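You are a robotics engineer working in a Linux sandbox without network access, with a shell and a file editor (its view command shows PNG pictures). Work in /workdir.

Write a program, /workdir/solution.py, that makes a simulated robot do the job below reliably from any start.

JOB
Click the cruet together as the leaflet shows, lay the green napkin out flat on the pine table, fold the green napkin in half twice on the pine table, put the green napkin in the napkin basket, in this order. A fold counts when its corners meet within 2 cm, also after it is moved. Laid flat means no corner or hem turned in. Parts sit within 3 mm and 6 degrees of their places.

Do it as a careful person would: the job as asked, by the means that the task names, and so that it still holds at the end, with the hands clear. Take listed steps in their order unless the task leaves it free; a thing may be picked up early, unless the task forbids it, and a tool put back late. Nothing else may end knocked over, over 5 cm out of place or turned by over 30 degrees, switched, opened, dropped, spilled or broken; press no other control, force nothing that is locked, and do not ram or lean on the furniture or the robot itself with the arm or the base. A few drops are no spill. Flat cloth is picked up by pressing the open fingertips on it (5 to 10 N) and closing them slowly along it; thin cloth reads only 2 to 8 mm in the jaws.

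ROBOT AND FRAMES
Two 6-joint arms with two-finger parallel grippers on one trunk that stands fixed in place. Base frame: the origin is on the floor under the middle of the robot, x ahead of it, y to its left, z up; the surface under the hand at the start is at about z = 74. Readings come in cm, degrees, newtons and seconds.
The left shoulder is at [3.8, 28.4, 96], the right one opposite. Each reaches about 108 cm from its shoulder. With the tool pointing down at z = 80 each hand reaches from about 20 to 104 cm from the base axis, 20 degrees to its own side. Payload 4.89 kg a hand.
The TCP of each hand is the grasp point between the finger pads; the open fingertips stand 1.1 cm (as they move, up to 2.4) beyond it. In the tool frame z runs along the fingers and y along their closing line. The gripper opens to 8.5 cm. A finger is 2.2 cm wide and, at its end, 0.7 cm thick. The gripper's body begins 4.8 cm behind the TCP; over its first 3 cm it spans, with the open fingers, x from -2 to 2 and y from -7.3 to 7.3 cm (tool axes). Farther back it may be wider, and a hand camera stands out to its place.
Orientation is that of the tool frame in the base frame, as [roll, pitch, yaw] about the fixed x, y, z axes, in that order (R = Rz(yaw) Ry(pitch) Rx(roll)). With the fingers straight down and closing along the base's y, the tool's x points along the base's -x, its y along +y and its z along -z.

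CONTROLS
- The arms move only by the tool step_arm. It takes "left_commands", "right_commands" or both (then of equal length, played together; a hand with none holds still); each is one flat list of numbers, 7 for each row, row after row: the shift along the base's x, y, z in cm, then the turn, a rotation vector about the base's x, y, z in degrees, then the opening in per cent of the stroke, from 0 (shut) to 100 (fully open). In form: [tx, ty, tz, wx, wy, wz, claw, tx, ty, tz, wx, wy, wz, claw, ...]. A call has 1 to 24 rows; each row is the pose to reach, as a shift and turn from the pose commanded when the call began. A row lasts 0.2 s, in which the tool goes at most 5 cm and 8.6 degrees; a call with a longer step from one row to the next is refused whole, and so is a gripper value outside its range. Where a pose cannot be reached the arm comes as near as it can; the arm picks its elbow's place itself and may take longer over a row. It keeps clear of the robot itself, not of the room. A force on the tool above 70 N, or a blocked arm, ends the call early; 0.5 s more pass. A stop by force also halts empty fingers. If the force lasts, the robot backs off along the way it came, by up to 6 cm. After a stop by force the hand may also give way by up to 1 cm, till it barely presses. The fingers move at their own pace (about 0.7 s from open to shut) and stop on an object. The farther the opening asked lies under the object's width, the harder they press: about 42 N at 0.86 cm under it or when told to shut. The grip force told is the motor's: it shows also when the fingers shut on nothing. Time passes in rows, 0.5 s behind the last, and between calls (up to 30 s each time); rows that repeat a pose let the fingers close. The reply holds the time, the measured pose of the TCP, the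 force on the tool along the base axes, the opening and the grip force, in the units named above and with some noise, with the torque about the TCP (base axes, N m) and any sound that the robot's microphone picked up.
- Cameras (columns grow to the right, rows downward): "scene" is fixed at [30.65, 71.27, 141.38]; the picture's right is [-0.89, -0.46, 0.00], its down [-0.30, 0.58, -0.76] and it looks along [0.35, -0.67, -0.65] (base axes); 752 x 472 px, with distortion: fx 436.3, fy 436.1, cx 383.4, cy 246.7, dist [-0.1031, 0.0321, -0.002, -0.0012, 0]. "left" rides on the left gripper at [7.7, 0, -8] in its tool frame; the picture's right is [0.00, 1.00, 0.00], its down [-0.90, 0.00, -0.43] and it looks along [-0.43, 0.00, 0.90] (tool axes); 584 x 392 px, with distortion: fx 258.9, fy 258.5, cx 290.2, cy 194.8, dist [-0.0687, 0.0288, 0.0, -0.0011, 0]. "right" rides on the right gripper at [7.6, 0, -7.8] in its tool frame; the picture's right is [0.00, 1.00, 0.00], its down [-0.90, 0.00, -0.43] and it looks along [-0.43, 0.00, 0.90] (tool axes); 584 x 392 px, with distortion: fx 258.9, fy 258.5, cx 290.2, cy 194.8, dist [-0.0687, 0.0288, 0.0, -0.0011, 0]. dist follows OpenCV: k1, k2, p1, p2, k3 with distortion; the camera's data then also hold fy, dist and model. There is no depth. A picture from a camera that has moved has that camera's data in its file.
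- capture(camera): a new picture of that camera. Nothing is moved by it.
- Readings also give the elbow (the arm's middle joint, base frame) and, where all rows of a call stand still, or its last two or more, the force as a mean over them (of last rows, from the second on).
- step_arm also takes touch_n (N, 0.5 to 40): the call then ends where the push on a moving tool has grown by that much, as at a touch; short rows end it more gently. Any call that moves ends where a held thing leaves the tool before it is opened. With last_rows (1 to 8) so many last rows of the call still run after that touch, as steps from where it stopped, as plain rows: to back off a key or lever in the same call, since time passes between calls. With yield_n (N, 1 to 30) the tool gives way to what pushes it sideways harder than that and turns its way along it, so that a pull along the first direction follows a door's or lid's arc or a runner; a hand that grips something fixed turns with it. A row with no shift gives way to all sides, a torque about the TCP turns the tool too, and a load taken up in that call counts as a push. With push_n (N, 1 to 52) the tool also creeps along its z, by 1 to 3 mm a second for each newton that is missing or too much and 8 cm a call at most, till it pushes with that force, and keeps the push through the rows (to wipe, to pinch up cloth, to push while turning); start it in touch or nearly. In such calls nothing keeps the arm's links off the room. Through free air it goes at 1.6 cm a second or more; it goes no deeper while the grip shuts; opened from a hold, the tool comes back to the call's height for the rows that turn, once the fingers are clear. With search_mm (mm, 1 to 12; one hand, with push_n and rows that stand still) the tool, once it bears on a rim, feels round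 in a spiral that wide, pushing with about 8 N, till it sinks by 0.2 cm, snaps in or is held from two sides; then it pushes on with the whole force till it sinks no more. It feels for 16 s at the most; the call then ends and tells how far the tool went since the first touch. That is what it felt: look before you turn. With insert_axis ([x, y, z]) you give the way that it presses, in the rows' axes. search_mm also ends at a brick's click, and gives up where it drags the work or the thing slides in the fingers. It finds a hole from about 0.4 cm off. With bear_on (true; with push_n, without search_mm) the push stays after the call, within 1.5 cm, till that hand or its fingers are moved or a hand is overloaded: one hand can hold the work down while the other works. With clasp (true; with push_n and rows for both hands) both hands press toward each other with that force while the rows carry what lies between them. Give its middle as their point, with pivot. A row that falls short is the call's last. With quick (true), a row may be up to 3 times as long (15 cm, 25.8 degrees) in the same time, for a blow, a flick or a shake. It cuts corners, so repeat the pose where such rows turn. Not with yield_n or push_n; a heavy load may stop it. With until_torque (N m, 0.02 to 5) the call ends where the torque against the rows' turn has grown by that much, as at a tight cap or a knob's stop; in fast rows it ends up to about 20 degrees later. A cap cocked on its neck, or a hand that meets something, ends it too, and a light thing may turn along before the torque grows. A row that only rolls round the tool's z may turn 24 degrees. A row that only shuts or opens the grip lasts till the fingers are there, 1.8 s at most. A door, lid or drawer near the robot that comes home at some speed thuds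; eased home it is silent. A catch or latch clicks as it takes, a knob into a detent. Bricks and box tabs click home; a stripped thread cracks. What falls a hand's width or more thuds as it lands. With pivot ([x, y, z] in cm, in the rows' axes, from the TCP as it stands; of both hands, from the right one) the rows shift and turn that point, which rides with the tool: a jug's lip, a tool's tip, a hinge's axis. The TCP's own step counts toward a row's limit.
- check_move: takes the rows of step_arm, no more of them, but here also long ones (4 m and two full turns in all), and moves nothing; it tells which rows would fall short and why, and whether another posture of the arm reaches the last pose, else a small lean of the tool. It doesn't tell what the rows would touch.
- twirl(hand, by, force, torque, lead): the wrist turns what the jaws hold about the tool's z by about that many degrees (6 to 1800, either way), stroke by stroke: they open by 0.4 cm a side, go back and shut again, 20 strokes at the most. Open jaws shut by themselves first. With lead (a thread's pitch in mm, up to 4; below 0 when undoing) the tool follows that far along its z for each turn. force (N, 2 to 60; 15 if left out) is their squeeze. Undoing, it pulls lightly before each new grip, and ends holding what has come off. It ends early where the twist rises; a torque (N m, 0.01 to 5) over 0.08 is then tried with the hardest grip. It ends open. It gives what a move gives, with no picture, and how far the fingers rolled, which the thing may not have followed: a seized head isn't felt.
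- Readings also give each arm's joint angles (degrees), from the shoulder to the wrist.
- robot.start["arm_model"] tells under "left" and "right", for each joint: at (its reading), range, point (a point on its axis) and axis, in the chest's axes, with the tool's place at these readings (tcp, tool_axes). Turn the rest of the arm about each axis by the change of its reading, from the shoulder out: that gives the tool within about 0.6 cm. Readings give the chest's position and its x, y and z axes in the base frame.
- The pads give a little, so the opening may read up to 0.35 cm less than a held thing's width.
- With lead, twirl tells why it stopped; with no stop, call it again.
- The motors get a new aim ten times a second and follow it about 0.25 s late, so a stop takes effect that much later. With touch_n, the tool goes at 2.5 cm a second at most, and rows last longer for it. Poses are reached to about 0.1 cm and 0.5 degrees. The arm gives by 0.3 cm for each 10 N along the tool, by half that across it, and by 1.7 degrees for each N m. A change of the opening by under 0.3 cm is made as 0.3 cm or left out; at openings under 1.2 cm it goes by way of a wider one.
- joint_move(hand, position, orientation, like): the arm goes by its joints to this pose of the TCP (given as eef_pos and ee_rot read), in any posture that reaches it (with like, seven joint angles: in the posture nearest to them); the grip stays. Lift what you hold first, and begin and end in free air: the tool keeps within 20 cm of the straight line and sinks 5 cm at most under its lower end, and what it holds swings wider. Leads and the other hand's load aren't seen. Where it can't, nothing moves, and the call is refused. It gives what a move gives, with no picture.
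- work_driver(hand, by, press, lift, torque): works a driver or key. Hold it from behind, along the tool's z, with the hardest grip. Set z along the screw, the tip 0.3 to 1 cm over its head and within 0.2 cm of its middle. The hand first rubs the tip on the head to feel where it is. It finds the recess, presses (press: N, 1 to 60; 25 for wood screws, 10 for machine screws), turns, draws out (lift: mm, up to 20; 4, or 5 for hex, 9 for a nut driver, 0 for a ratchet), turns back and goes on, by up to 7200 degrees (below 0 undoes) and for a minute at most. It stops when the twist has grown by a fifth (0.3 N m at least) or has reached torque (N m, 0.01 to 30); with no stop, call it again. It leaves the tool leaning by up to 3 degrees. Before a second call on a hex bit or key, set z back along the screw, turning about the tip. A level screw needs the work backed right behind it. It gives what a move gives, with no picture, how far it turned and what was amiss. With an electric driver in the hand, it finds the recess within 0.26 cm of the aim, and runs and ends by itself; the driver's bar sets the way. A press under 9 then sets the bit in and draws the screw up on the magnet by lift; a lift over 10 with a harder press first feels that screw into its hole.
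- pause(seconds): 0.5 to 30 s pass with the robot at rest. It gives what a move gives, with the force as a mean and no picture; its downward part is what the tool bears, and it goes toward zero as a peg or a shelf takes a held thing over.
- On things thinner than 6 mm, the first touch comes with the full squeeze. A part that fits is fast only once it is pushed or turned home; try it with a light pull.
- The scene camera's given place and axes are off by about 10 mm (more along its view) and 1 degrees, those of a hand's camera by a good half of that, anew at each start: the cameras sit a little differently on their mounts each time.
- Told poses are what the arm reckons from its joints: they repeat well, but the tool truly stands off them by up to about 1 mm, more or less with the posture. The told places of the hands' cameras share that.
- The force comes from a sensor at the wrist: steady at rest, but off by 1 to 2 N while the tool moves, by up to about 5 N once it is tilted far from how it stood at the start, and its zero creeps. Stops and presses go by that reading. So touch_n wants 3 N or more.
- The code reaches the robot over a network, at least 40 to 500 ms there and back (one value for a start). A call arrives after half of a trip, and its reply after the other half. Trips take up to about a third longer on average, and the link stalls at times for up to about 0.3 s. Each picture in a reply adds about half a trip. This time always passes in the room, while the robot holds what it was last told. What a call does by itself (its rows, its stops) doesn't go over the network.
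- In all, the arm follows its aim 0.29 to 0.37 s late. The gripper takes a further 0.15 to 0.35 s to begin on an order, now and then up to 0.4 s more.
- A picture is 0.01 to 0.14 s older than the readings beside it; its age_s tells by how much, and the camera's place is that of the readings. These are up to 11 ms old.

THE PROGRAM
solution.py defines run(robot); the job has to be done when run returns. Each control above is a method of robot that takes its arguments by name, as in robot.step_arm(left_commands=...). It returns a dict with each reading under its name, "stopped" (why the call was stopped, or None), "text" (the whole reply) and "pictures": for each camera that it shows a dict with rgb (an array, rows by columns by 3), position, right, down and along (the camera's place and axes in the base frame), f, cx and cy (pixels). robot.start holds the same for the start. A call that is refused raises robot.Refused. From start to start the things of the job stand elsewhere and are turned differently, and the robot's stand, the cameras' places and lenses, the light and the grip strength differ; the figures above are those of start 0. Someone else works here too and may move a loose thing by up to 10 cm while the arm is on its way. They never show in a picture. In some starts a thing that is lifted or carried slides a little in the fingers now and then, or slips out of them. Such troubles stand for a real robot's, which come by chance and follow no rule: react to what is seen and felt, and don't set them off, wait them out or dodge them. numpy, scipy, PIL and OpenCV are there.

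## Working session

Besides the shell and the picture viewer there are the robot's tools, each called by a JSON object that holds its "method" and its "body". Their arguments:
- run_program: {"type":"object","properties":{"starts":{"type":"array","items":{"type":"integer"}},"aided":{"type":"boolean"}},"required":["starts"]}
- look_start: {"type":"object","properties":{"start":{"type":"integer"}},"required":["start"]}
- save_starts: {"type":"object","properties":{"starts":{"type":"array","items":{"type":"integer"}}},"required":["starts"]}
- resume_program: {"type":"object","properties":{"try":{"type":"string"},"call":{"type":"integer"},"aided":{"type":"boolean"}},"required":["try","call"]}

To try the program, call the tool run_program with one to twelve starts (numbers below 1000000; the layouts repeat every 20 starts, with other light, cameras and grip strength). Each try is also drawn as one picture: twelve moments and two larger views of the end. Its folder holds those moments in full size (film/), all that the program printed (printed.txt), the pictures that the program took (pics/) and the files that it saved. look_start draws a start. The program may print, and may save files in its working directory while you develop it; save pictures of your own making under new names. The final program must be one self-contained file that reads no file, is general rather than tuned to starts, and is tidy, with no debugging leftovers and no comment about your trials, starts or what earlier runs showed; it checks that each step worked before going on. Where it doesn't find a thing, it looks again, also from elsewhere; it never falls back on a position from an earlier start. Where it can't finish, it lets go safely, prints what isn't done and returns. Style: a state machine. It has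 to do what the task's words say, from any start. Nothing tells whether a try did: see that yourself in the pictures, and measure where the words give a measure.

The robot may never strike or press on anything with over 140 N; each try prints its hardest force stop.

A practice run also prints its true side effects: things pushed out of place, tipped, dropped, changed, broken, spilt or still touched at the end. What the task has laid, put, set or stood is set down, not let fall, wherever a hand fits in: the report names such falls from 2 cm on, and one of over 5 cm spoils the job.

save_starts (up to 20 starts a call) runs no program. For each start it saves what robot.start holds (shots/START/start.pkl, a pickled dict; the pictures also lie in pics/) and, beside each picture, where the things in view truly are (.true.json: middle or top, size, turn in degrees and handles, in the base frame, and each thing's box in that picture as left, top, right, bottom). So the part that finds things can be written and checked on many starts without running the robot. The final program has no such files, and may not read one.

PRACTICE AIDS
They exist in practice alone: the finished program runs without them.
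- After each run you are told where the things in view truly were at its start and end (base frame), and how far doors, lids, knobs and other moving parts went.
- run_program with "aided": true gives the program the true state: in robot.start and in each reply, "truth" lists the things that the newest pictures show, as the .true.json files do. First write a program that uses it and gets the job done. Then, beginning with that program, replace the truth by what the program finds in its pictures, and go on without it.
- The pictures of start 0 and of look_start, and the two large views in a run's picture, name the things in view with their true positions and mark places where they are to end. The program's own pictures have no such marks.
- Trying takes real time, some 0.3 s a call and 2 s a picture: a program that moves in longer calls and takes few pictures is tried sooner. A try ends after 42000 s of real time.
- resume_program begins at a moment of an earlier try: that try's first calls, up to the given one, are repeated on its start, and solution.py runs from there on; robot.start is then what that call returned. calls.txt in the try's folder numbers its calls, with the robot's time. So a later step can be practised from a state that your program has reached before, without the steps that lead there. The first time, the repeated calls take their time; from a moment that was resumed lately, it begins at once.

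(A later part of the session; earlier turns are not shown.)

```bash
cd /workdir && for s in 109 110; do echo "=== $s"; grep -n -v "^#\|   pic\|STAGE1\|CHECK\|^box" runs/045_start$s/log.txt | sed -n '/begin_napkin/,$p' | cut -c1-220; done
```

```text
=== 109
265:STATE begin_napkin 336.3 192
271:STATE check_flat 340.7 195
272:FLAT? 0.35 [23.87, 13.47] sides [10.22, 21.29, 10.46, 22.95]
273:STATE lay_out 340.7 195
275:GRIPS 27.57 0.77 0.0 [[2.2, 11.6, 10], [12.9, 1.9, 74]]
285:PINCH {'left': 0.2, 'right': 0.2} [30.6, 30.6] 
289:STRETCH 12.91 5.85
306:STATE check_flat 398.5 221
307:FLAT? 0.7 [27.51, 21.4] sides [27.01, 24.26, 20.74, 25.77]
308:STATE lay_out 398.5 221
310:GRIPS 40.57 1.0 1.0 [[26.3, -8.5, -89], [9.5, -16.6, -47]]
320:PINCH {'left': 0.23, 'right': 0.2} [30.2, 30.3] 
324:STRETCH 18.24 1.7
338:STATE check_flat 456.9 244
339:FLAT? 0.66 [22.29, 25.89] sides [23.95, 28.13, 28.52, 15.74]
340:STATE lay_out 456.9 244
342:GRIPS 38.7 1.0 0.74 [[14.1, -10.1, 60], [33.3, -19.7, 73]]
352:PINCH {'left': 0.2, 'right': 0.2} [30.3, 30.8] 
356:STRETCH 18.35 1.85
373:STATE check_flat 508.6 270
374:FLAT? 0.94 [28.82, 29.05] sides [28.72, 28.48, 28.52, 28.78]
375:LYING [0.96, 1.0, 0.97, 0.97] 74.3 blunt [0.35, 0.45, 0.27, -0.18] astray [0.36, 0.47, 0.34, 0.2]
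376:STATE fold_once 508.6 270
380:SIGHT left -14.5 14.8 29.3 0.15 [16.26, 11.14]
382:SIGHT right -14.35 14.95 29.3 0.3 [14.47, -14.86]
389:PINCH {'left': 0.2, 'right': 0.2} [30.9, 30.4] 
400:STATE check_overhang 548.8 287
401:OVERHANG [1.61, 1.68]
402:FOLDED? [29.25, 14.62] blunt [-0.02, 0.72, 0.55, 0.17] astray [0.24, 0.25, 0.17, 0.12] level 0.5
403:STATE fold_again 548.8 287
413:PINCH {'left': 0.2, 'right': 0.2} [31.3, 30.9] REGRIP
419:END [-0.75, 9.22] 4.96
431:STATE press_crease 606.0 310
441:STATE check_overhang 621.2 317
442:OVERHANG [1.41, 0.67]
443:FOLDED? [14.5, 14.48] blunt [0.6, 0.17, 0.15, 0.45] astray [0.35, 0.49, 0.39, 0.24] level 0.6
444:STATE push_to_edge 621.2 317
454:STATE check_overhang 636.9 324
455:OVERHANG [2.84, 1.76]
456:FOLDED? [14.29, 14.65] blunt [0.63, 0.51, 0.31, 0.36] astray [0.36, 0.4, 0.29, 0.12] level 0.7
457:STATE stow 636.9 324
467:PINCH {'left': 0.27, 'right': 0.16} [30.6, 30.9] REGRIP
471:LEFT BEHIND 0.0
490:STATE check_basket 697.5 351
496:FOLDED? [15.11, 14.84] blunt [0.49, 0.87, 0.49, 0.3] astray [0.18, 0.6, 0.41, 0.16] level 0.6
=== 110
269:STATE begin_napkin 360.1 196
275:STATE check_flat 365.3 199
276:FLAT? 0.35 [23.85, 13.74] sides [10.14, 21.25, 10.66, 23.18]
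277:STATE lay_out 365.3 199
279:GRIPS 24.84 0.78 0.02 [[2.1, 15.3, 10], [13.1, 5.4, 75]]
291:PINCH {'left': 0.21, 'right': 0.17} [34.9, 35.2] REGRIPREGRIP
295:STRETCH 13.19 5.3
309:STATE check_flat 429.6 224
310:FLAT? 0.73 [27.97, 22.52] sides [27.86, 24.93, 20.75, 28.85]
311:STATE lay_out 429.6 224
313:GRIPS 47.77 1.0 0.92 [[8.2, 9.3, 102], [30.0, 11.2, 91]]
322:PINCH {'left': 0.21, 'right': 0.21} [35.0, 35.3] 
326:STRETCH 18.56 1.5
340:STATE check_flat 487.4 246
341:FLAT? 0.96 [29.3, 29.24] sides [28.86, 28.8, 29.31, 28.85]
342:LYING [1.0, 0.99, 0.99, 1.0] 74.0 blunt [0.23, 0.21, 0.24, 0.24] astray [0.17, 0.29, 0.15, 0.32]
343:STATE fold_once 487.4 246
347:SIGHT left -14.9 14.4 29.3 -0.25 [21.88, 13.32]
349:SIGHT right -14.8 14.65 29.45 -0.07 [21.67, -12.84]
356:PINCH {'left': 0.21, 'right': 0.21} [34.7, 34.9] 
367:STATE check_overhang 531.1 263
368:OVERHANG [1.51, 1.75]
369:FOLDED? [29.39, 14.58] blunt [0.21, 0.46, 0.14, 0.26] astray [0.34, 0.21, 0.15, 0.16] level 0.1
370:STATE fold_again 531.1 263
378:STATE check_overhang 542.9 268
379:OVERHANG [1.56, 1.81]
380:FOLDED? [29.51, 14.61] blunt [0.35, 0.46, 0.17, 0.24] astray [0.34, 0.18, 0.14, 0.17] level 0.2
381:STATE fold_again 542.9 268
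389:STATE check_overhang 554.9 273
390:OVERHANG [1.52, 1.77]
391:FOLDED? [29.39, 14.59] blunt [0.27, 0.45, 0.09, 0.33] astray [0.35, 0.17, 0.14, 0.18] level 0.1
392:STATE fold_again 554.9 273
400:STATE check_overhang 567.0 278
401:OVERHANG [1.54, 1.79]
402:FOLDED? [29.39, 14.6] blunt [0.24, 0.45, 0.07, 0.32] astray [0.34, 0.18, 0.14, 0.17] level 0.1
403:STATE fold_again 567.0 278
411:STATE check_overhang 579.1 283
412:OVERHANG [1.61, 1.77]
413:FOLDED? [29.45, 14.59] blunt [0.22, 0.49, 0.07, 0.3] astray [0.28, 0.21, 0.15, 0.15] level 0.0
414:STATE fold_again 579.1 283
422:STATE check_overhang 591.2 288
423:OVERHANG [1.53, 1.76]
424:FOLDED? [29.43, 14.61] blunt [0.23, 0.5, 0.13, 0.24] astray [0.31, 0.21, 0.15, 0.13] level 0.2
425:STATE fold_again 591.2 288
433:STATE check_overhang 603.2 293
434:OVERHANG [1.54, 1.79]
435:FOLDED? [29.4, 14.58] blunt [0.21, 0.45, 0.07, 0.24] astray [0.34, 0.16, 0.14, 0.17] level 0.1
436:STATE fold_again 603.2 293
444:STATE check_overhang 615.3 298
445:OVERHANG [1.58, 1.76]
446:FOLDED? [29.46, 14.59] blunt [0.2, 0.45, 0.08, 0.29] astray [0.28, 0.21, 0.15, 0.12] level 0.1
447:STATE fold_again 615.3 298
455:STATE check_overhang 627.2 303
456:OVERHANG [1.56, 1.78]
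457:FOLDED? [29.42, 14.6] blunt [0.22, 0.38, 0.14, 0.34] astray [0.32, 0.18, 0.15, 0.16] level 0.1
458:STATE shake_out 627.2 303
468:PINCH {'right': 0.21} [34.7] 
469:TRAIL ['right']
479:STATE check_flat 669.2 318
480:FLAT? 0.29 [20.7, 15.07] sides [14.22, 18.71, 21.12, 11.17]
481:STATE lay_out 669.2 318
483:GRIPS 18.85 0.38 0.21 [[22.9, 8.8, 38], [36.8, 2.3, 34]]
493:PINCH {'left': 0.28, 'right': 0.21} [35.2, 34.3] 
497:STRETCH 15.21 5.2
511:STATE check_flat 729.8 341
512:FLAT? 0.35 [15.21, 18.49] sides [15.84, 18.57, 22.87, 11.52]
513:STATE lay_out 729.8 341
515:GRIPS 19.85 0.0 1.0 [[28.6, 16.6, -77], [22.7, 4.5, -16]]
528:PINCH {'left': 0.56, 'right': 0.21} [3.6, 34.9] REGRIP
532:STRETCH 11.41 11.55
546:STATE check_flat 800.3 367
547:FLAT? 0.52 [25.16, 18.46] sides [16.1, 28.9, 21.51, 19.91]
548:STATE lay_out 800.3 367
550:GRIPS 47.04 1.0 1.0 [[29.5, -3.8, -86], [7.2, -3.1, -96]]
559:PINCH {'left': 0.21, 'right': 0.21} [34.4, 34.9] 
563:STRETCH 18.56 2.4
577:STATE check_flat 853.4 389
578:FLAT? 0.94 [28.91, 29.01] sides [28.5, 28.24, 29.05, 27.77]
579:LYING [0.98, 0.95, 0.98, 0.95] 74.3 blunt [0.65, 0.34, 0.15, 0.4] astray [0.4, 0.19, 0.14, 0.4]
580:STATE fold_once 853.4 389
584:SIGHT left -14.7 14.15 28.85 -0.27 [22.34, 12.84]
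586:SIGHT right -14.75 14.3 29.05 -0.22 [22.09, -13.04]
593:PINCH {'left': 0.21, 'right': 0.21} [34.5, 34.9] 
604:STATE check_overhang 894.1 406
605:OVERHANG [1.47, 1.55]
606:FOLDED? [29.07, 14.37] blunt [0.36, 0.54, 0.43, 0.11] astray [0.26, 0.33, 0.19, 0.23] level 0.4
607:STATE fold_again 894.1 406
608:Traceback (most recent call last):
609:  File "solution.py", line 1868, in run
610:    state = state()
611:  File "solution.py", line 1828, in fold_again
612:    self.attempt('folding the napkin again', 8)
613:    ~~~~~~~~~~~~^^^^^^^^^^^^^^^^^^^^^^^^^^^^^^^
614:  File "solution.py", line 1662, in attempt
615:    raise Trouble(f'{what} failed {limit} times')
616:<run_path>.Trouble: folding the napkin again failed 8 times
617:
```

```bash
cd /workdir && for s in 100; do echo "=== $s"; grep -n -v "^#\|   pic\|STAGE1\|CHECK\|^box" runs/045_start$s/log.txt | sed -n '/begin_napkin/,$p' | cut -c1-200; done
```

```text
=== 100
273:STATE begin_napkin 333.1 200
282:STATE check_flat 339.7 206
283:FLAT? 0.34 [23.86, 13.49] sides [10.06, 21.16, 10.25, 23.46]
284:STATE lay_out 339.7 206
286:GRIPS 29.36 0.21 0.92 [[3.9, 13.8, 96], [20.4, 13.7, 108]]
295:PINCH {'left': 0.21, 'right': 0.23} [43.6, 43.6] 
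299:STRETCH 15.17 2.1
313:STATE check_flat 393.8 228
314:FLAT? 0.57 [23.77, 21.4] sides [18.39, 17.99, 21.43, 28.19]
315:STATE lay_out 393.8 228
317:GRIPS 47.15 1.0 1.0 [[16.7, 2.4, 102], [38.1, 5.2, 89]]
326:PINCH {'left': 0.21, 'right': 0.16} [43.8, 43.5] 
330:STRETCH 18.88 0.1
344:STATE check_flat 443.8 250
345:FLAT? 0.94 [28.94, 28.96] sides [28.33, 28.3, 28.93, 28.73]
346:LYING [0.99, 0.95, 0.85, 0.95] 74.2 blunt [0.19, 0.39, 0.08, 0.49] astray [0.23, 0.22, 0.33, 0.26]
347:STATE fold_once 443.8 250
351:SIGHT left -15.15 14.15 29.3 -0.5 [22.06, 12.78]
353:SIGHT right -14.65 14.35 29.0 -0.15 [24.02, -13.07]
360:PINCH {'left': 0.21, 'right': 0.21} [43.6, 43.7] 
372:STATE check_overhang 482.8 268
373:OVERHANG [1.96, 1.81]
374:FOLDED? [29.22, 14.45] blunt [0.21, 0.43, 0.4, -0.01] astray [0.14, 0.38, 0.15, 0.24] level 0.3
375:STATE fold_again 482.8 268
382:PINCH {'left': 0.21, 'right': 0.21} [39.8, 43.3] 
388:END [-0.61, -1.9] 4.36
400:STATE press_crease 528.2 288
410:STATE check_overhang 542.9 295
411:OVERHANG [1.54, 0.29]
412:FOLDED? [14.81, 14.57] blunt [0.4, 0.25, 0.28, 0.35] astray [0.12, 0.13, 0.09, 0.24] level 0.4
413:STATE push_to_edge 542.9 295
423:STATE check_overhang 558.5 302
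424:OVERHANG [2.05, 1.4]
425:FOLDED? [14.32, 14.52] blunt [0.29, 0.4, 0.27, 0.21] astray [0.24, 0.13, 0.09, 0.25] level 0.4
426:STATE push_to_edge 558.5 302
436:STATE check_overhang 573.5 309
437:OVERHANG [2.12, 2.41]
438:FOLDED? [14.05, 14.56] blunt [0.44, 0.42, 0.31, 0.21] astray [0.09, 0.15, 0.1, 0.26] level 0.5
439:STATE stow 573.5 309
446:PINCH {'left': 0.21, 'right': 1.31} [43.5, 26.8] 
450:LEFT BEHIND 0.0
467:STATE check_basket 617.1 331
473:STATE shake_out 619.7 334
483:PINCH {'left': 0.28} [44.2] 
484:TRAIL ['left']
494:STATE check_flat 659.7 349
495:FLAT? 0.24 [16.69, 12.72] sides [13.66, 14.16, 12.29, 15.28]
496:STATE lay_out 659.7 349
498:GRIPS 21.51 0.06 1.0 [[39.3, 5.2, -133], [25.2, 3.9, -55]]
505:STATE check_flat 666.5 354
506:FLAT? 0.24 [16.65, 12.84] sides [13.86, 13.93, 12.45, 15.27]
507:STATE lay_out 666.5 354
509:GRIPS 19.49 1.0 0.3 [[38.4, -1.7, -81], [24.7, 0.8, -146]]
518:PINCH {'left': 0.16, 'right': 0.0} [44.1, 35.8] 
526:PINCH {'right': 0.28} [44.1] 
527:TOO CLOSE -0.17 [array([ 64.5       ,   5.72950419, 109.38341667]), array([ 64.5       ,  -8.19065032, 109.38341667])]
528:TRAIL ['left', 'right']
529:TOO CLOSE -1.73 [array([ 57.5       ,   5.72950419, 108.38341667]), array([ 57.5       ,  -8.19065032, 108.38341667])]
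530:TOO CLOSE -2.42 [array([81.5       ,  5.72950419, 77.38341667]), array([81.5       , -8.19065032, 77.38341667])]
538:STATE check_flat 709.4 373
539:FLAT? 0.25 [18.56, 11.48] sides [11.04, 17.18, 10.4, 17.6]
540:STATE lay_out 709.4 373
542:GRIPS 18.33 0.73 0.0 [[37.6, -1.4, -97], [24.0, 0.6, -149]]
554:PINCH {'left': 0.23, 'right': 0.28} [43.9, 43.9] REGRIP
555:TOO CLOSE -1.24 [array([ 64.5       ,   5.52591736, 109.38392375]), array([ 64.5       ,  -7.96138203, 109.38341667])]
556:TRAIL ['left', 'right']
557:TOO CLOSE -1.83 [array([ 57.5       ,   5.52591736, 108.38392375]), array([ 57.5       ,  -7.96138203, 108.38341667])]
558:TOO CLOSE -1.47 [array([81.5       ,  5.52591736, 77.38392375]), array([81.5       , -7.96138203, 77.38341667])]
561:TOO CLOSE -0.6 [array([ 66.19703212,  10.76942694, 108.22411864]), array([ 66.19703212, -13.23057306, 108.22411864])]
562:TOO CLOSE -1.39 [array([84.02,  7.67, 88.52])]
563:TOO CLOSE -0.21 [array([ 70.5 , -10.65,  88.08])]
564:TOO CLOSE -0.6 [array([ 66.19703212,  10.76942694, 108.22411864]), array([ 66.19703212, -13.23057306, 108.22411864])]
567:TOO CLOSE -1.56 [array([ 57.19703212,  18.76942694, 108.22411864]), array([ 57.19703212, -21.23057306, 108.22411864])]
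568:TOO CLOSE -1.39 [array([84.02,  7.67, 88.52])]
569:TOO CLOSE -0.21 [array([ 70.5 , -10.65,  88.08])]
570:TOO CLOSE -1.56 [array([ 57.19703212,  18.76942694, 108.22411864]), array([ 57.19703212, -21.23057306, 108.22411864])]
578:STATE check_flat 749.2 393
579:FLAT? 0.24 [18.05, 10.63] sides [8.13, 16.79, 13.48, 18.54]
580:STATE lay_out 749.2 393
581:STATE shake_out 749.2 393
591:PINCH {'left': 0.28} [43.5] 
592:TRAIL ['left']
602:STATE check_flat 789.1 408
603:FLAT? 0.25 [20.99, 9.74] sides [10.42, 20.3, 10.17, 19.92]
604:STATE lay_out 789.1 408
606:GRIPS 23.6 0.3 0.65 [[22.8, 2.7, 75], [36.6, 2.1, 107]]
615:PINCH {'left': 0.23, 'right': 0.32} [44.2, 43.9] 
619:STRETCH 14.36 2.1
633:STATE check_flat 844.7 430
634:FLAT? 0.44 [17.01, 22.83] sides [19.6, 13.98, 23.57, 19.69]
635:STATE lay_out 844.7 430
637:GRIPS 32.87 0.85 0.35 [[36.3, 3.6, -8], [37.2, -13.7, 7]]
647:PINCH {'left': 0.21, 'right': 0.16} [43.7, 43.6] 
651:STRETCH 14.72 2.45
665:STATE check_flat 899.4 453
666:FLAT? 0.54 [17.82, 27.62] sides [25.54, 13.66, 26.38, 20.06]
667:STATE lay_out 899.4 453
669:GRIPS 35.23 1.0 0.99 [[18.8, 8.6, 21], [23.3, -9.9, 9]]
679:PINCH {'left': 0.21, 'right': 0.21} [44.1, 44.0] 
683:STRETCH 18.48 1.4
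697:STATE check_flat 952.1 476
698:FLAT? 0.77 [25.67, 26.97] sides [29.21, 25.41, 24.92, 24.04]
699:STATE lay_out 952.1 476
701:GRIPS 43.01 1.0 1.0 [[5.4, 13.4, 89], [22.9, 13.9, 93]]
711:PINCH {'left': 0.21, 'right': 0.23} [43.8, 43.5] 
715:STRETCH 14.78 1.65
729:STATE check_flat 1002.7 499
730:FLAT? 0.84 [28.52, 25.83] sides [28.67, 26.19, 25.33, 28.75]
731:STATE lay_out 1002.7 499
733:GRIPS 47.98 1.0 1.0 [[10.8, 11.7, 87], [32.8, 11.3, 90]]
745:PINCH {'left': 0.21, 'right': 0.21} [43.4, 43.8] REGRIP
749:STRETCH 18.48 1.95
763:STATE check_flat 1066.5 524
764:FLAT? 0.95 [29.09, 29.16] sides [28.14, 28.31, 29.01, 28.94]
765:LYING [0.99, 0.95, 0.95, 0.98] 74.1 blunt [0.69, 0.25, 0.2, 0.56] astray [0.33, 0.14, 0.48, 0.33]
766:STATE fold_once 1066.5 524
770:SIGHT left -15.2 14.6 29.8 -0.3 [22.49, 12.34]
772:SIGHT right -14.75 14.45 29.2 -0.15 [21.82, -13.79]
779:PINCH {'left': 0.21, 'right': 0.21} [43.8, 43.7] 
791:STATE check_overhang 1108.0 542
792:OVERHANG [1.97, 1.23]
793:FOLDED? [29.08, 14.46] blunt [0.71, 0.67, 0.37, 0.04] astray [0.31, 0.26, 0.18, 0.29] level 0.2
794:STATE fold_again 1108.0 542
801:PINCH {'left': 0.21, 'right': 0.21} [43.6, 44.1] 
807:END [-0.64, -2.11] 5.12
819:STATE press_crease 1155.1 562
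829:STATE check_overhang 1169.9 569
830:OVERHANG [1.48, 0.17]
831:FOLDED? [14.7, 15.0] blunt [1.25, 0.88, 0.39, 0.21] astray [0.13, 0.34, 0.45, 0.05] level 0.6
832:STATE shake_out 1169.9 569
842:PINCH {'right': 0.21} [43.9] 
843:TRAIL ['right']
853:STATE check_flat 1203.8 584
854:FLAT? 0.31 [24.91, 11.31] sides [9.76, 24.3, 2.7, 25.96]
855:STATE lay_out 1203.8 584
857:GRIPS 24.44 0.64 0.3 [[35.9, -1.0, -59], [23.1, -7.0, -91]]
867:PINCH {'left': 0.32, 'right': 0.0} [11.9, 35.1] 
875:PINCH {'right': 0.21} [43.4] 
879:STRETCH 14.56 0.2
893:STATE check_flat 1277.2 613
894:FLAT? 0.61 [23.19, 22.56] sides [19.36, 23.0, 26.93, 25.28]
895:STATE lay_out 1277.2 613
897:GRIPS 38.99 1.0 0.74 [[31.7, -17.9, -95], [15.6, -16.1, -96]]
906:PINCH {'left': 0.39, 'right': 0.0} [21.5, 35.4] 
914:PINCH {'right': 0.16} [43.6] 
918:STRETCH 14.82 2.45
932:STATE check_flat 1342.2 641
933:FLAT? 0.76 [28.93, 23.49] sides [22.96, 28.55, 23.37, 28.49]
934:STATE lay_out 1342.2 641
936:GRIPS 47.08 1.0 0.96 [[35.3, -7.6, -83], [13.7, -11.4, -80]]
945:PINCH {'left': 0.21, 'right': 0.0} [43.5, 35.3] 
953:PINCH {'right': 0.21} [19.8] 
957:STRETCH 16.62 2.15
971:STATE check_flat 1407.6 669
972:FLAT? 0.93 [28.46, 29.14] sides [28.67, 28.73, 28.24, 26.93]
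973:LYING [0.85, 0.94, 0.91, 0.94] 74.1 blunt [0.4, 0.57, 0.15, 0.66] astray [0.41, 0.19, 0.59, 0.54]
974:STATE lay_out 1407.6 669
976:GRIPS 48.02 1.0 0.98 [[33.5, -13.0, -85], [11.6, -13.2, -90]]
985:PINCH {'left': 0.21, 'right': 0.16} [43.8, 44.0] 
989:STRETCH 18.5 2.75
1003:STATE check_flat 1455.4 691
1004:FLAT? 0.94 [28.98, 28.91] sides [28.46, 28.32, 29.44, 28.07]
1005:LYING [0.92, 0.91, 0.93, 0.97] 74.1 blunt [0.49, 0.37, 0.1, 0.18] astray [0.74, 0.14, 0.28, 0.62]
1006:STATE fold_once 1455.4 691
1010:SIGHT left -14.75 13.85 28.6 -0.45 [21.72, 12.72]
1012:SIGHT right -14.55 14.5 29.05 -0.02 [22.05, -13.17]
1019:PINCH {'left': 0.21, 'right': 0.21} [43.2, 44.0] 
1031:STATE check_overhang 1500.6 709
1032:OVERHANG [1.88, 1.88]
1033:FOLDED? [29.28, 14.58] blunt [0.59, 0.55, 0.57, 0.39] astray [0.3, 0.6, 0.17, 0.23] level 0.1
1034:STATE fold_again 1500.6 709
1041:PINCH {'left': 0.23, 'right': 0.16} [44.2, 43.8] 
1047:END [-0.24, 3.23] -6.64
1059:STATE press_crease 1550.9 729
1069:STATE check_overhang 1565.7 736
1070:OVERHANG [-0.58, 0.92]
1071:FOLDED? [14.87, 16.14] blunt [1.18, 0.75, 0.72, 0.45] astray [0.44, 0.32, 0.26, 0.22] level 0.9
1072:STATE shake_out 1565.7 736
1082:PINCH {'right': 0.21} [43.5] 
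1083:TRAIL ['right']
1093:STATE check_flat 1599.6 751
```

```bash
cd /workdir && echo 110; sed -n 356,392p runs/045_start110/log.txt | cut -c1-420; echo 109; sed -n 403,496p runs/045_start109/log.txt | cut -c1-330
```

```text
110
PINCH {'left': 0.21, 'right': 0.21} [34.7, 34.9] 
#256 t=516.9 l [34.15, -26.23, 93.37] F[0.6, 0.6, -0.2] w0.21 g34.9 r [60.27, -26.48, 93.37] F[0.4, 0.3, -0.8] w0.21 g35.3   
#257 t=520.4 l [34.12, -11.6, 78.04] F[0.1, 0.4, 0.1] w0.21 g34.3 r [60.29, -11.83, 78.12] F[-0.2, -0.1, -0.6] w0.21 g35.0   
#258 t=523.9 l [31.47, -2.62, 76.81] F[0.7, 0.0, -0.2] w0.21 g34.7 r [57.57, -2.82, 76.95] F[0.2, -0.1, -0.4] w0.21 g35.3   
#259 t=525.9 l [31.48, -2.62, 76.81] F[0.6, 0.3, -0.3] w1.99 g0.0 r [57.58, -2.83, 76.93] F[0.0, -0.1, -0.4] w1.99 g0.1   
#260 t=527.9 l [31.53, -1.07, 84.86] F[-0.2, 0.6, -0.7] w1.99 g0.0 r [57.67, -1.36, 84.99] F[-0.2, -0.2, -0.9] w1.99 g0.0   
#261 t=531.1 l [43.22, 3.7, 108.19] F[0.4, 0.7, -0.2] w8.5 g0.1 r [43.28, -20.36, 108.21] F[0.2, -0.1, -0.4] w8.5 g0.1   
   pic 262 left
   pic 263 right
box 21.6 [45.85, 13.8] -2.0 0.77
box 14.0 [45.35, -50.15] 2.0 1.09
STATE check_overhang 531.1 263
OVERHANG [1.51, 1.75]
FOLDED? [29.39, 14.58] blunt [0.21, 0.46, 0.14, 0.26] astray [0.34, 0.21, 0.15, 0.16] level 0.1
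STATE fold_again 531.1 263
#264 t=537.3 l [29.59, -2.91, 82.43] F[0.7, 0.5, -1.1] w8.5 g0.2 r [29.64, -14.9, 83.7] F[-0.5, 1.8, -2.8] w8.5 g0.0  fell short 
#265 t=538.5 l [29.58, -2.94, 82.43] F[0.5, 0.4, -1.0] w8.5 g0.0 r [29.6, -14.93, 83.7] F[-0.3, 1.4, -2.7] w8.5 g0.0  fell short 
#266 t=542.9 l [43.21, 4.17, 108.18] F[0.6, 0.3, 0.0] w8.5 g0.1 r [43.24, -19.75, 108.17] F[-0.3, 0.4, -0.7] w8.5 g0.1   
   pic 267 left
   pic 268 right
box 21.6 [45.8, 13.9] -2.0 0.82
box 14.0 [45.35, -50.15] 2.0 1.09
STATE check_overhang 542.9 268
OVERHANG [1.56, 1.81]
FOLDED? [29.51, 14.61] blunt [0.35, 0.46, 0.17, 0.24] astray [0.34, 0.18, 0.14, 0.17] level 0.2
STATE fold_again 542.9 268
#269 t=549.2 l [29.62, -2.95, 82.34] F[0.6, 0.2, -1.5] w8.5 g0.2 r [29.52, -14.91, 84.05] F[0.1, 1.9, -2.5] w8.5 g0.0  fell short 
#270 t=550.5 l [29.61, -2.96, 82.37] F[0.6, 0.6, -1.5] w8.5 g0.1 r [29.52, -14.89, 83.98] F[-0.2, 1.5, -2.7] w8.5 g0.0  fell short 
#271 t=554.9 l [43.23, 4.33, 108.25] F[0.7, 0.2, -0.2] w8.5 g0.1 r [43.24, -19.74, 108.1] F[0.2, 0.2, -1.1] w8.5 g0.0   
   pic 272 left
   pic 273 right
box 21.6 [45.75, 13.85] -2.0 0.81
box 14.0 [45.35, -50.0] 2.0 1.09
STATE check_overhang 554.9 273
OVERHANG [1.52, 1.77]
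FOLDED? [29.39, 14.59] blunt [0.27, 0.45, 0.09, 0.33] astray [0.35, 0.17, 0.14, 0.18] level 0.1
STATE fold_again 554.9 273
109
STATE fold_again 548.8 287
#288 t=554.5 l [34.57, 0.56, 82.42] F[-0.9, -0.9, 1.9] w8.5 g0.2 r [34.55, -11.45, 82.42] F[0.0, -0.2, -1.6] w8.5 g0.1   
#289 t=556.9 l [39.03, 0.52, 74.59] F[-1.5, -0.9, 1.3] w8.5 g0.1 r [39.04, -11.48, 74.55] F[-1.1, -0.3, -1.3] w8.5 g0.0   
#290 t=558.8 l [38.93, 0.52, 77.77] F[-1.4, -0.7, 1.1] w8.5 g0.1 r [38.91, -11.44, 77.75] F[-1.0, 0.3, -2.5] w8.5 g0.1   
#291 t=561.6 l [35.02, 0.61, 76.57] F[-0.4, -1.9, 1.4] w0.62 g0.2 r [34.91, -11.5, 76.59] F[-0.2, -0.1, -0.9] w0.35 g6.9   
#292 t=567.5 l [35.02, 0.6, 76.62] F[0.1, -1.5, 3.0] w0.23 g30.9 r [34.92, -11.51, 76.59] F[0.0, 0.1, -0.9] w0.35 g7.4   
#293 t=568.9 l [35.03, 0.59, 77.13] F[-0.7, -0.9, 2.6] w0.2 g30.6 r [34.91, -11.53, 77.09] F[0.0, 0.3, -1.7] w0.27 g5.2   
#294 t=571.0 r [34.91, -11.53, 77.09] F[-0.2, 0.1, -2.1] w1.36 g0.1   
#295 t=573.0 r [34.94, -11.53, 77.19] F[-0.2, 0.3, -2.3] w0.55 g0.0   
#296 t=575.1 r [34.92, -11.51, 77.26] F[0.3, 0.4, 1.0] w0.2 g30.9   
PINCH {'left': 0.2, 'right': 0.2} [31.3, 30.9] REGRIP
#297 t=577.1 l [39.56, 1.11, 84.53] F[-1.6, -0.9, -0.2] w0.2 g31.0 r [39.5, -11.04, 84.51] F[0.3, 0.1, -0.4] w0.2 g31.1   
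#298 t=581.3 l [33.5, 1.1, 92.49] F[-2.0, -0.7, 1.3] w0.2 g30.9 r [33.5, -11.05, 92.41] F[0.6, -0.3, -0.5] w0.2 g30.8   
#299 t=587.0 l [50.78, 1.09, 89.05] F[-1.3, -0.8, 0.7] w0.2 g31.1 r [50.72, -11.02, 88.98] F[0.7, -0.6, -0.6] w0.2 g31.2   
   pic 300 left
   pic 301 right
END [-0.75, 9.22] 4.96
#302 t=592.1 l [36.54, -1.22, 77.64] F[-0.4, -0.4, 1.8] w0.2 g30.0 r [38.61, -13.14, 77.72] F[-0.7, 0.3, 1.5] w0.2 g30.9   
#303 t=594.1 l [36.56, -1.22, 77.65] F[-0.4, -0.5, 1.4] w1.99 g0.1 r [38.61, -13.14, 77.6] F[-0.4, 0.0, -1.5] w1.99 g0.0   
#304 t=595.9 l [35.55, -1.33, 85.63] F[-0.4, -0.1, 1.2] w1.99 g0.1 r [37.59, -13.22, 85.54] F[-0.5, -0.6, -1.8] w1.99 g0.0   
#305 t=598.6 l [36.76, -1.09, 77.67] F[-1.5, 0.1, 1.4] w0.0 g24.2 r [38.89, -13.04, 77.7] F[0.6, -0.2, -0.4] w0.0 g24.0   
#306 t=600.2 l [36.81, -1.09, 76.96] F[-1.6, -0.7, 1.7] w0.0 g24.4 r [38.87, -13.03, 76.92] F[0.7, 0.3, -0.2] w0.0 g24.0   
#307 t=601.7 l [36.77, -1.06, 83.48] F[-1.4, -0.3, 0.3] w0.0 g24.4 r [38.86, -13.04, 83.42] F[1.2, -0.2, -0.6] w0.0 g23.4   
#308 t=606.0 l [48.21, 7.02, 108.22] F[-2.3, 0.6, 0.6] w8.5 g0.1 r [48.19, -17.0, 108.24] F[0.4, 0.2, 0.2] w8.5 g0.0   
   pic 309 left
   pic 310 right
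box 21.6 [49.75, 16.75] -3.0 0.78
box 14.0 [54.0, -50.35] 8.0 1.08
STATE press_crease 606.0 310
#311 t=611.0 l [47.78, 6.9, 88.37] F[-1.6, -0.2, 0.6] w0.0 g25.0 r [49.89, -18.92, 88.41] F[0.5, -0.3, 0.0] w0.0 g16.7   
#312 t=613.0 l [48.36, 0.11, 79.44] F[-1.1, -0.4, 0.9] w0.0 g25.4 r [49.25, -12.12, 79.44] F[0.7, 0.3, -0.4] w0.0 g16.7   
#313 t=615.5 l [48.39, 0.12, 76.94] F[-1.5, -0.4, 3.1] w0.0 g25.4 r [49.27, -12.11, 76.88] F[0.4, 0.3, 0.5] w0.0 g16.6 touch_n  
#314 t=617.3 l [48.37, 0.08, 84.98] F[-0.9, -1.1, 0.4] w0.0 g24.5 r [49.26, -12.13, 84.87] F[0.6, -0.3, -0.5] w0.0 g16.5   
#315 t=621.2 l [48.24, 6.96, 108.26] F[-1.0, 0.0, 0.3] w8.5 g0.1 r [48.18, -17.06, 108.18] F[1.0, 0.3, -0.6] w8.5 g0.1   
   pic 316 left
   pic 317 right
box 21.6 [49.55, 16.85] -1.0 0.78
box 14.0 [54.0, -50.35] 8.0 1.07
STATE check_overhang 621.2 317
OVERHANG [1.41, 0.67]
FOLDED? [14.5, 14.48] blunt [0.6, 0.17, 0.15, 0.45] astray [0.35, 0.49, 0.39, 0.24] level 0.6
STATE push_to_edge 621.2 317
#318 t=626.3 l [50.82, 6.91, 88.41] F[-1.3, -0.6, 0.3] w0.0 g24.9 r [53.6, -18.61, 88.41] F[0.4, 0.1, -0.6] w0.0 g24.3   
#319 t=628.4 l [51.53, 0.21, 77.69] F[-1.7, 0.0, 0.2] w0.0 g25.4 r [52.81, -11.83, 77.7] F[0.6, -0.1, -0.4] w0.0 g25.3   
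#320 t=631.2 l [49.0, 0.19, 76.52] F[-0.6, -0.3, 2.7] w0.0 g25.4 r [49.76, -11.85, 76.51] F[2.1, -0.9, 1.4] w0.0 g25.3   
#321 t=633.1 l [49.5, 0.18, 84.5] F[-1.5, 0.1, 0.7] w0.0 g25.3 r [50.25, -11.87, 84.44] F[0.8, 0.0, -1.0] w0.0 g25.0   
#322 t=636.9 l [48.17, 7.4, 108.22] F[-1.7, -0.3, 0.0] w8.5 g0.0 r [48.2, -16.66, 108.21] F[1.2, -0.6, -0.7] w8.5 g0.0   
   pic 323 left
   pic 324 right
box 21.6 [49.65, 16.8] -3.0 0.79
box 14.0 [53.85, -50.2] 8.0 1.07
STATE check_overhang 636.9 324
OVERHANG [2.84, 1.76]
FOLDED? [14.29, 14.65] blunt [0.63, 0.51, 0.31, 0.36] astray [0.36, 0.4, 0.29, 0.12] level 0.7
STATE stow 636.9 324
#325 t=642.6 l [34.55, -1.79, 82.46] F[-1.0, -0.4, 2.2] w8.5 g0.1 r [34.46, -13.64, 82.43] F[-0.4, -0.1, -1.6] w8.5 g0.2   
#326 t=645.0 l [38.28, -1.79, 74.6] F[-1.6, -0.3, 0.6] w8.5 g0.1 r [38.2, -13.66, 74.62] F[-1.5, 0.5, -1.3] w8.5 g0.0   
#327 t=646.9 l [38.95, -1.87, 78.05] F[-1.4, -0.2, 0.5] w8.5 g0.1 r [38.97, -13.67, 77.97] F[-1.1, 0.6, -1.9] w8.5 g0.1   
#328 t=649.7 l [34.95, -1.72, 76.89] F[0.0, -1.6, 4.5] w0.43 g8.0 r [34.96, -13.7, 76.8] F[-0.4, 0.7, -1.6] w0.47 g0.0   
#329 t=655.6 l [34.95, -1.72, 76.89] F[0.0, -1.4, 4.5] w0.43 g7.3 r [34.96, -13.74, 76.9] F[0.7, 0.5, 1.0] w0.16 g30.5   
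#330 t=657.0 l [34.95, -1.74, 77.35] F[-1.4, -0.6, 1.9] w0.35 g4.2 r [34.96, -13.74, 77.38] F[-0.3, 0.6, -2.0] w0.16 g30.7   
#331 t=659.1 l [34.96, -1.73, 77.46] F[-1.4, -1.1, 1.3] w1.44 g0.1   
#332 t=661.1 l [34.96, -1.73, 77.46] F[-1.5, -0.9, 1.2] w0.47 g0.6   
#333 t=663.1 l [34.95, -1.75, 77.54] F[-1.4, -0.7, 1.3] w0.27 g30.6   
PINCH {'left': 0.27, 'right': 0.16} [30.6, 30.9] REGRIP
#334 t=666.4 l [49.0, 1.07, 89.42] F[-2.3, -0.8, 0.3] w0.27 g30.7 r [49.02, -10.98, 89.42] F[1.1, -0.1, -0.1] w0.2 g30.9   
   pic 335 left
   pic 336 right
LEFT BEHIND 0.0
#337 t=670.7 l [42.95, 23.18, 98.51] F[-1.7, -1.3, 0.1] w0.27 g30.8 r [42.33, 11.12, 98.46] F[1.3, -0.2, -0.7] w0.2 g30.9   
   pic 338 left
   pic 339 right
box 21.6 [49.4, 16.95] -1.0 0.8
#340 t=674.0 l [36.48, 23.16, 91.0] F[-2.4, -0.4, 0.3] w0.27 g30.6 r [36.29, 11.12, 90.94] F[0.9, -0.4, -0.4] w0.2 g31.2   
#341 t=678.0 l [54.11, 22.86, 78.55] F[-2.4, -1.0, 2.6] w0.27 g30.8 r [53.91, 10.86, 78.49] F[2.1, 0.0, 0.3] w0.2 g31.1   
#342 t=679.9 l [54.14, 22.86, 78.48] F[-2.1, -0.8, 0.6] w1.99 g0.1 r [53.91, 10.85, 78.47] F[1.9, -0.2, 0.3] w1.99 g0.0   
#343 t=681.7 l [55.15, 22.83, 86.46] F[-1.5, -0.5, 0.8] w1.99 g0.2 r [54.92, 10.8, 86.44] F[1.6, 0.0, 0.0] w1.99 g0.0   
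#344 t=683.9 l [55.18, 22.81, 78.22] F[-2.3, -0.6, 1.4] w0.0 g25.4 r [54.98, 10.82, 78.16] F[0.6, 0.1, -0.4] w0.0 g25.1   
#345 t=685.6 l [55.19, 22.82, 77.47] F[-2.5, -0.3, 0.8] w0.0 g25.1 r [55.0, 10.81, 77.46] F[1.1, 0.1, -0.7] w0.0 g25.1   
#346 t=687.0 l [55.15, 22.83, 84.0] F[-1.7, -0.2, 0.0] w0.0 g24.6 r [54.98, 10.79, 83.97] F[1.2, 0.2, -0.3] w0.0 g25.2   
#347 t=690.9 l [50.14, 24.91, 108.28] F[-1.5, -1.0, -0.1] w8.5 g0.0 r [50.12, 0.95, 108.27] F[0.8, -0.1, -0.5] w8.5 g0.1   
   pic 348 left
   pic 349 right
box 21.6 [47.75, 4.05] -1.0 0.2
box 14.0 [53.85, -49.55] 7.0 0.84
#350 t=695.6 l [46.14, 32.87, 88.41] F[-2.0, 0.3, 1.0] w0.0 g22.4 r [40.35, 7.5, 88.39] F[1.3, 0.1, -0.5] w0.0 g24.5   
#351 t=697.5 l [44.66, 26.57, 80.47] F[-2.0, -0.6, 0.2] w0.2 g0.0 r [41.86, 13.87, 80.3] F[0.9, 0.6, -1.1] w0.0 g24.8  stopped in row 5 (left hand): the force on the tool passed its limit at 77  
STATE check_basket 697.5 351
#352 t=701.6 l [50.14, 24.96, 108.24] F[-1.3, -0.1, 0.1] w8.5 g0.0 r [50.08, 0.92, 108.27] F[1.6, 0.0, -0.6] w8.46 g0.1   
   pic 353 left
   pic 354 right
box 21.6 [48.0, 4.2] -2.0 0.16
box 14.0 [53.85, -49.55] 8.0 0.86
FOLDED? [15.11, 14.84] blunt [0.49, 0.87, 0.49, 0.3] astray [0.18, 0.6, 0.41, 0.16] level 0.6
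```

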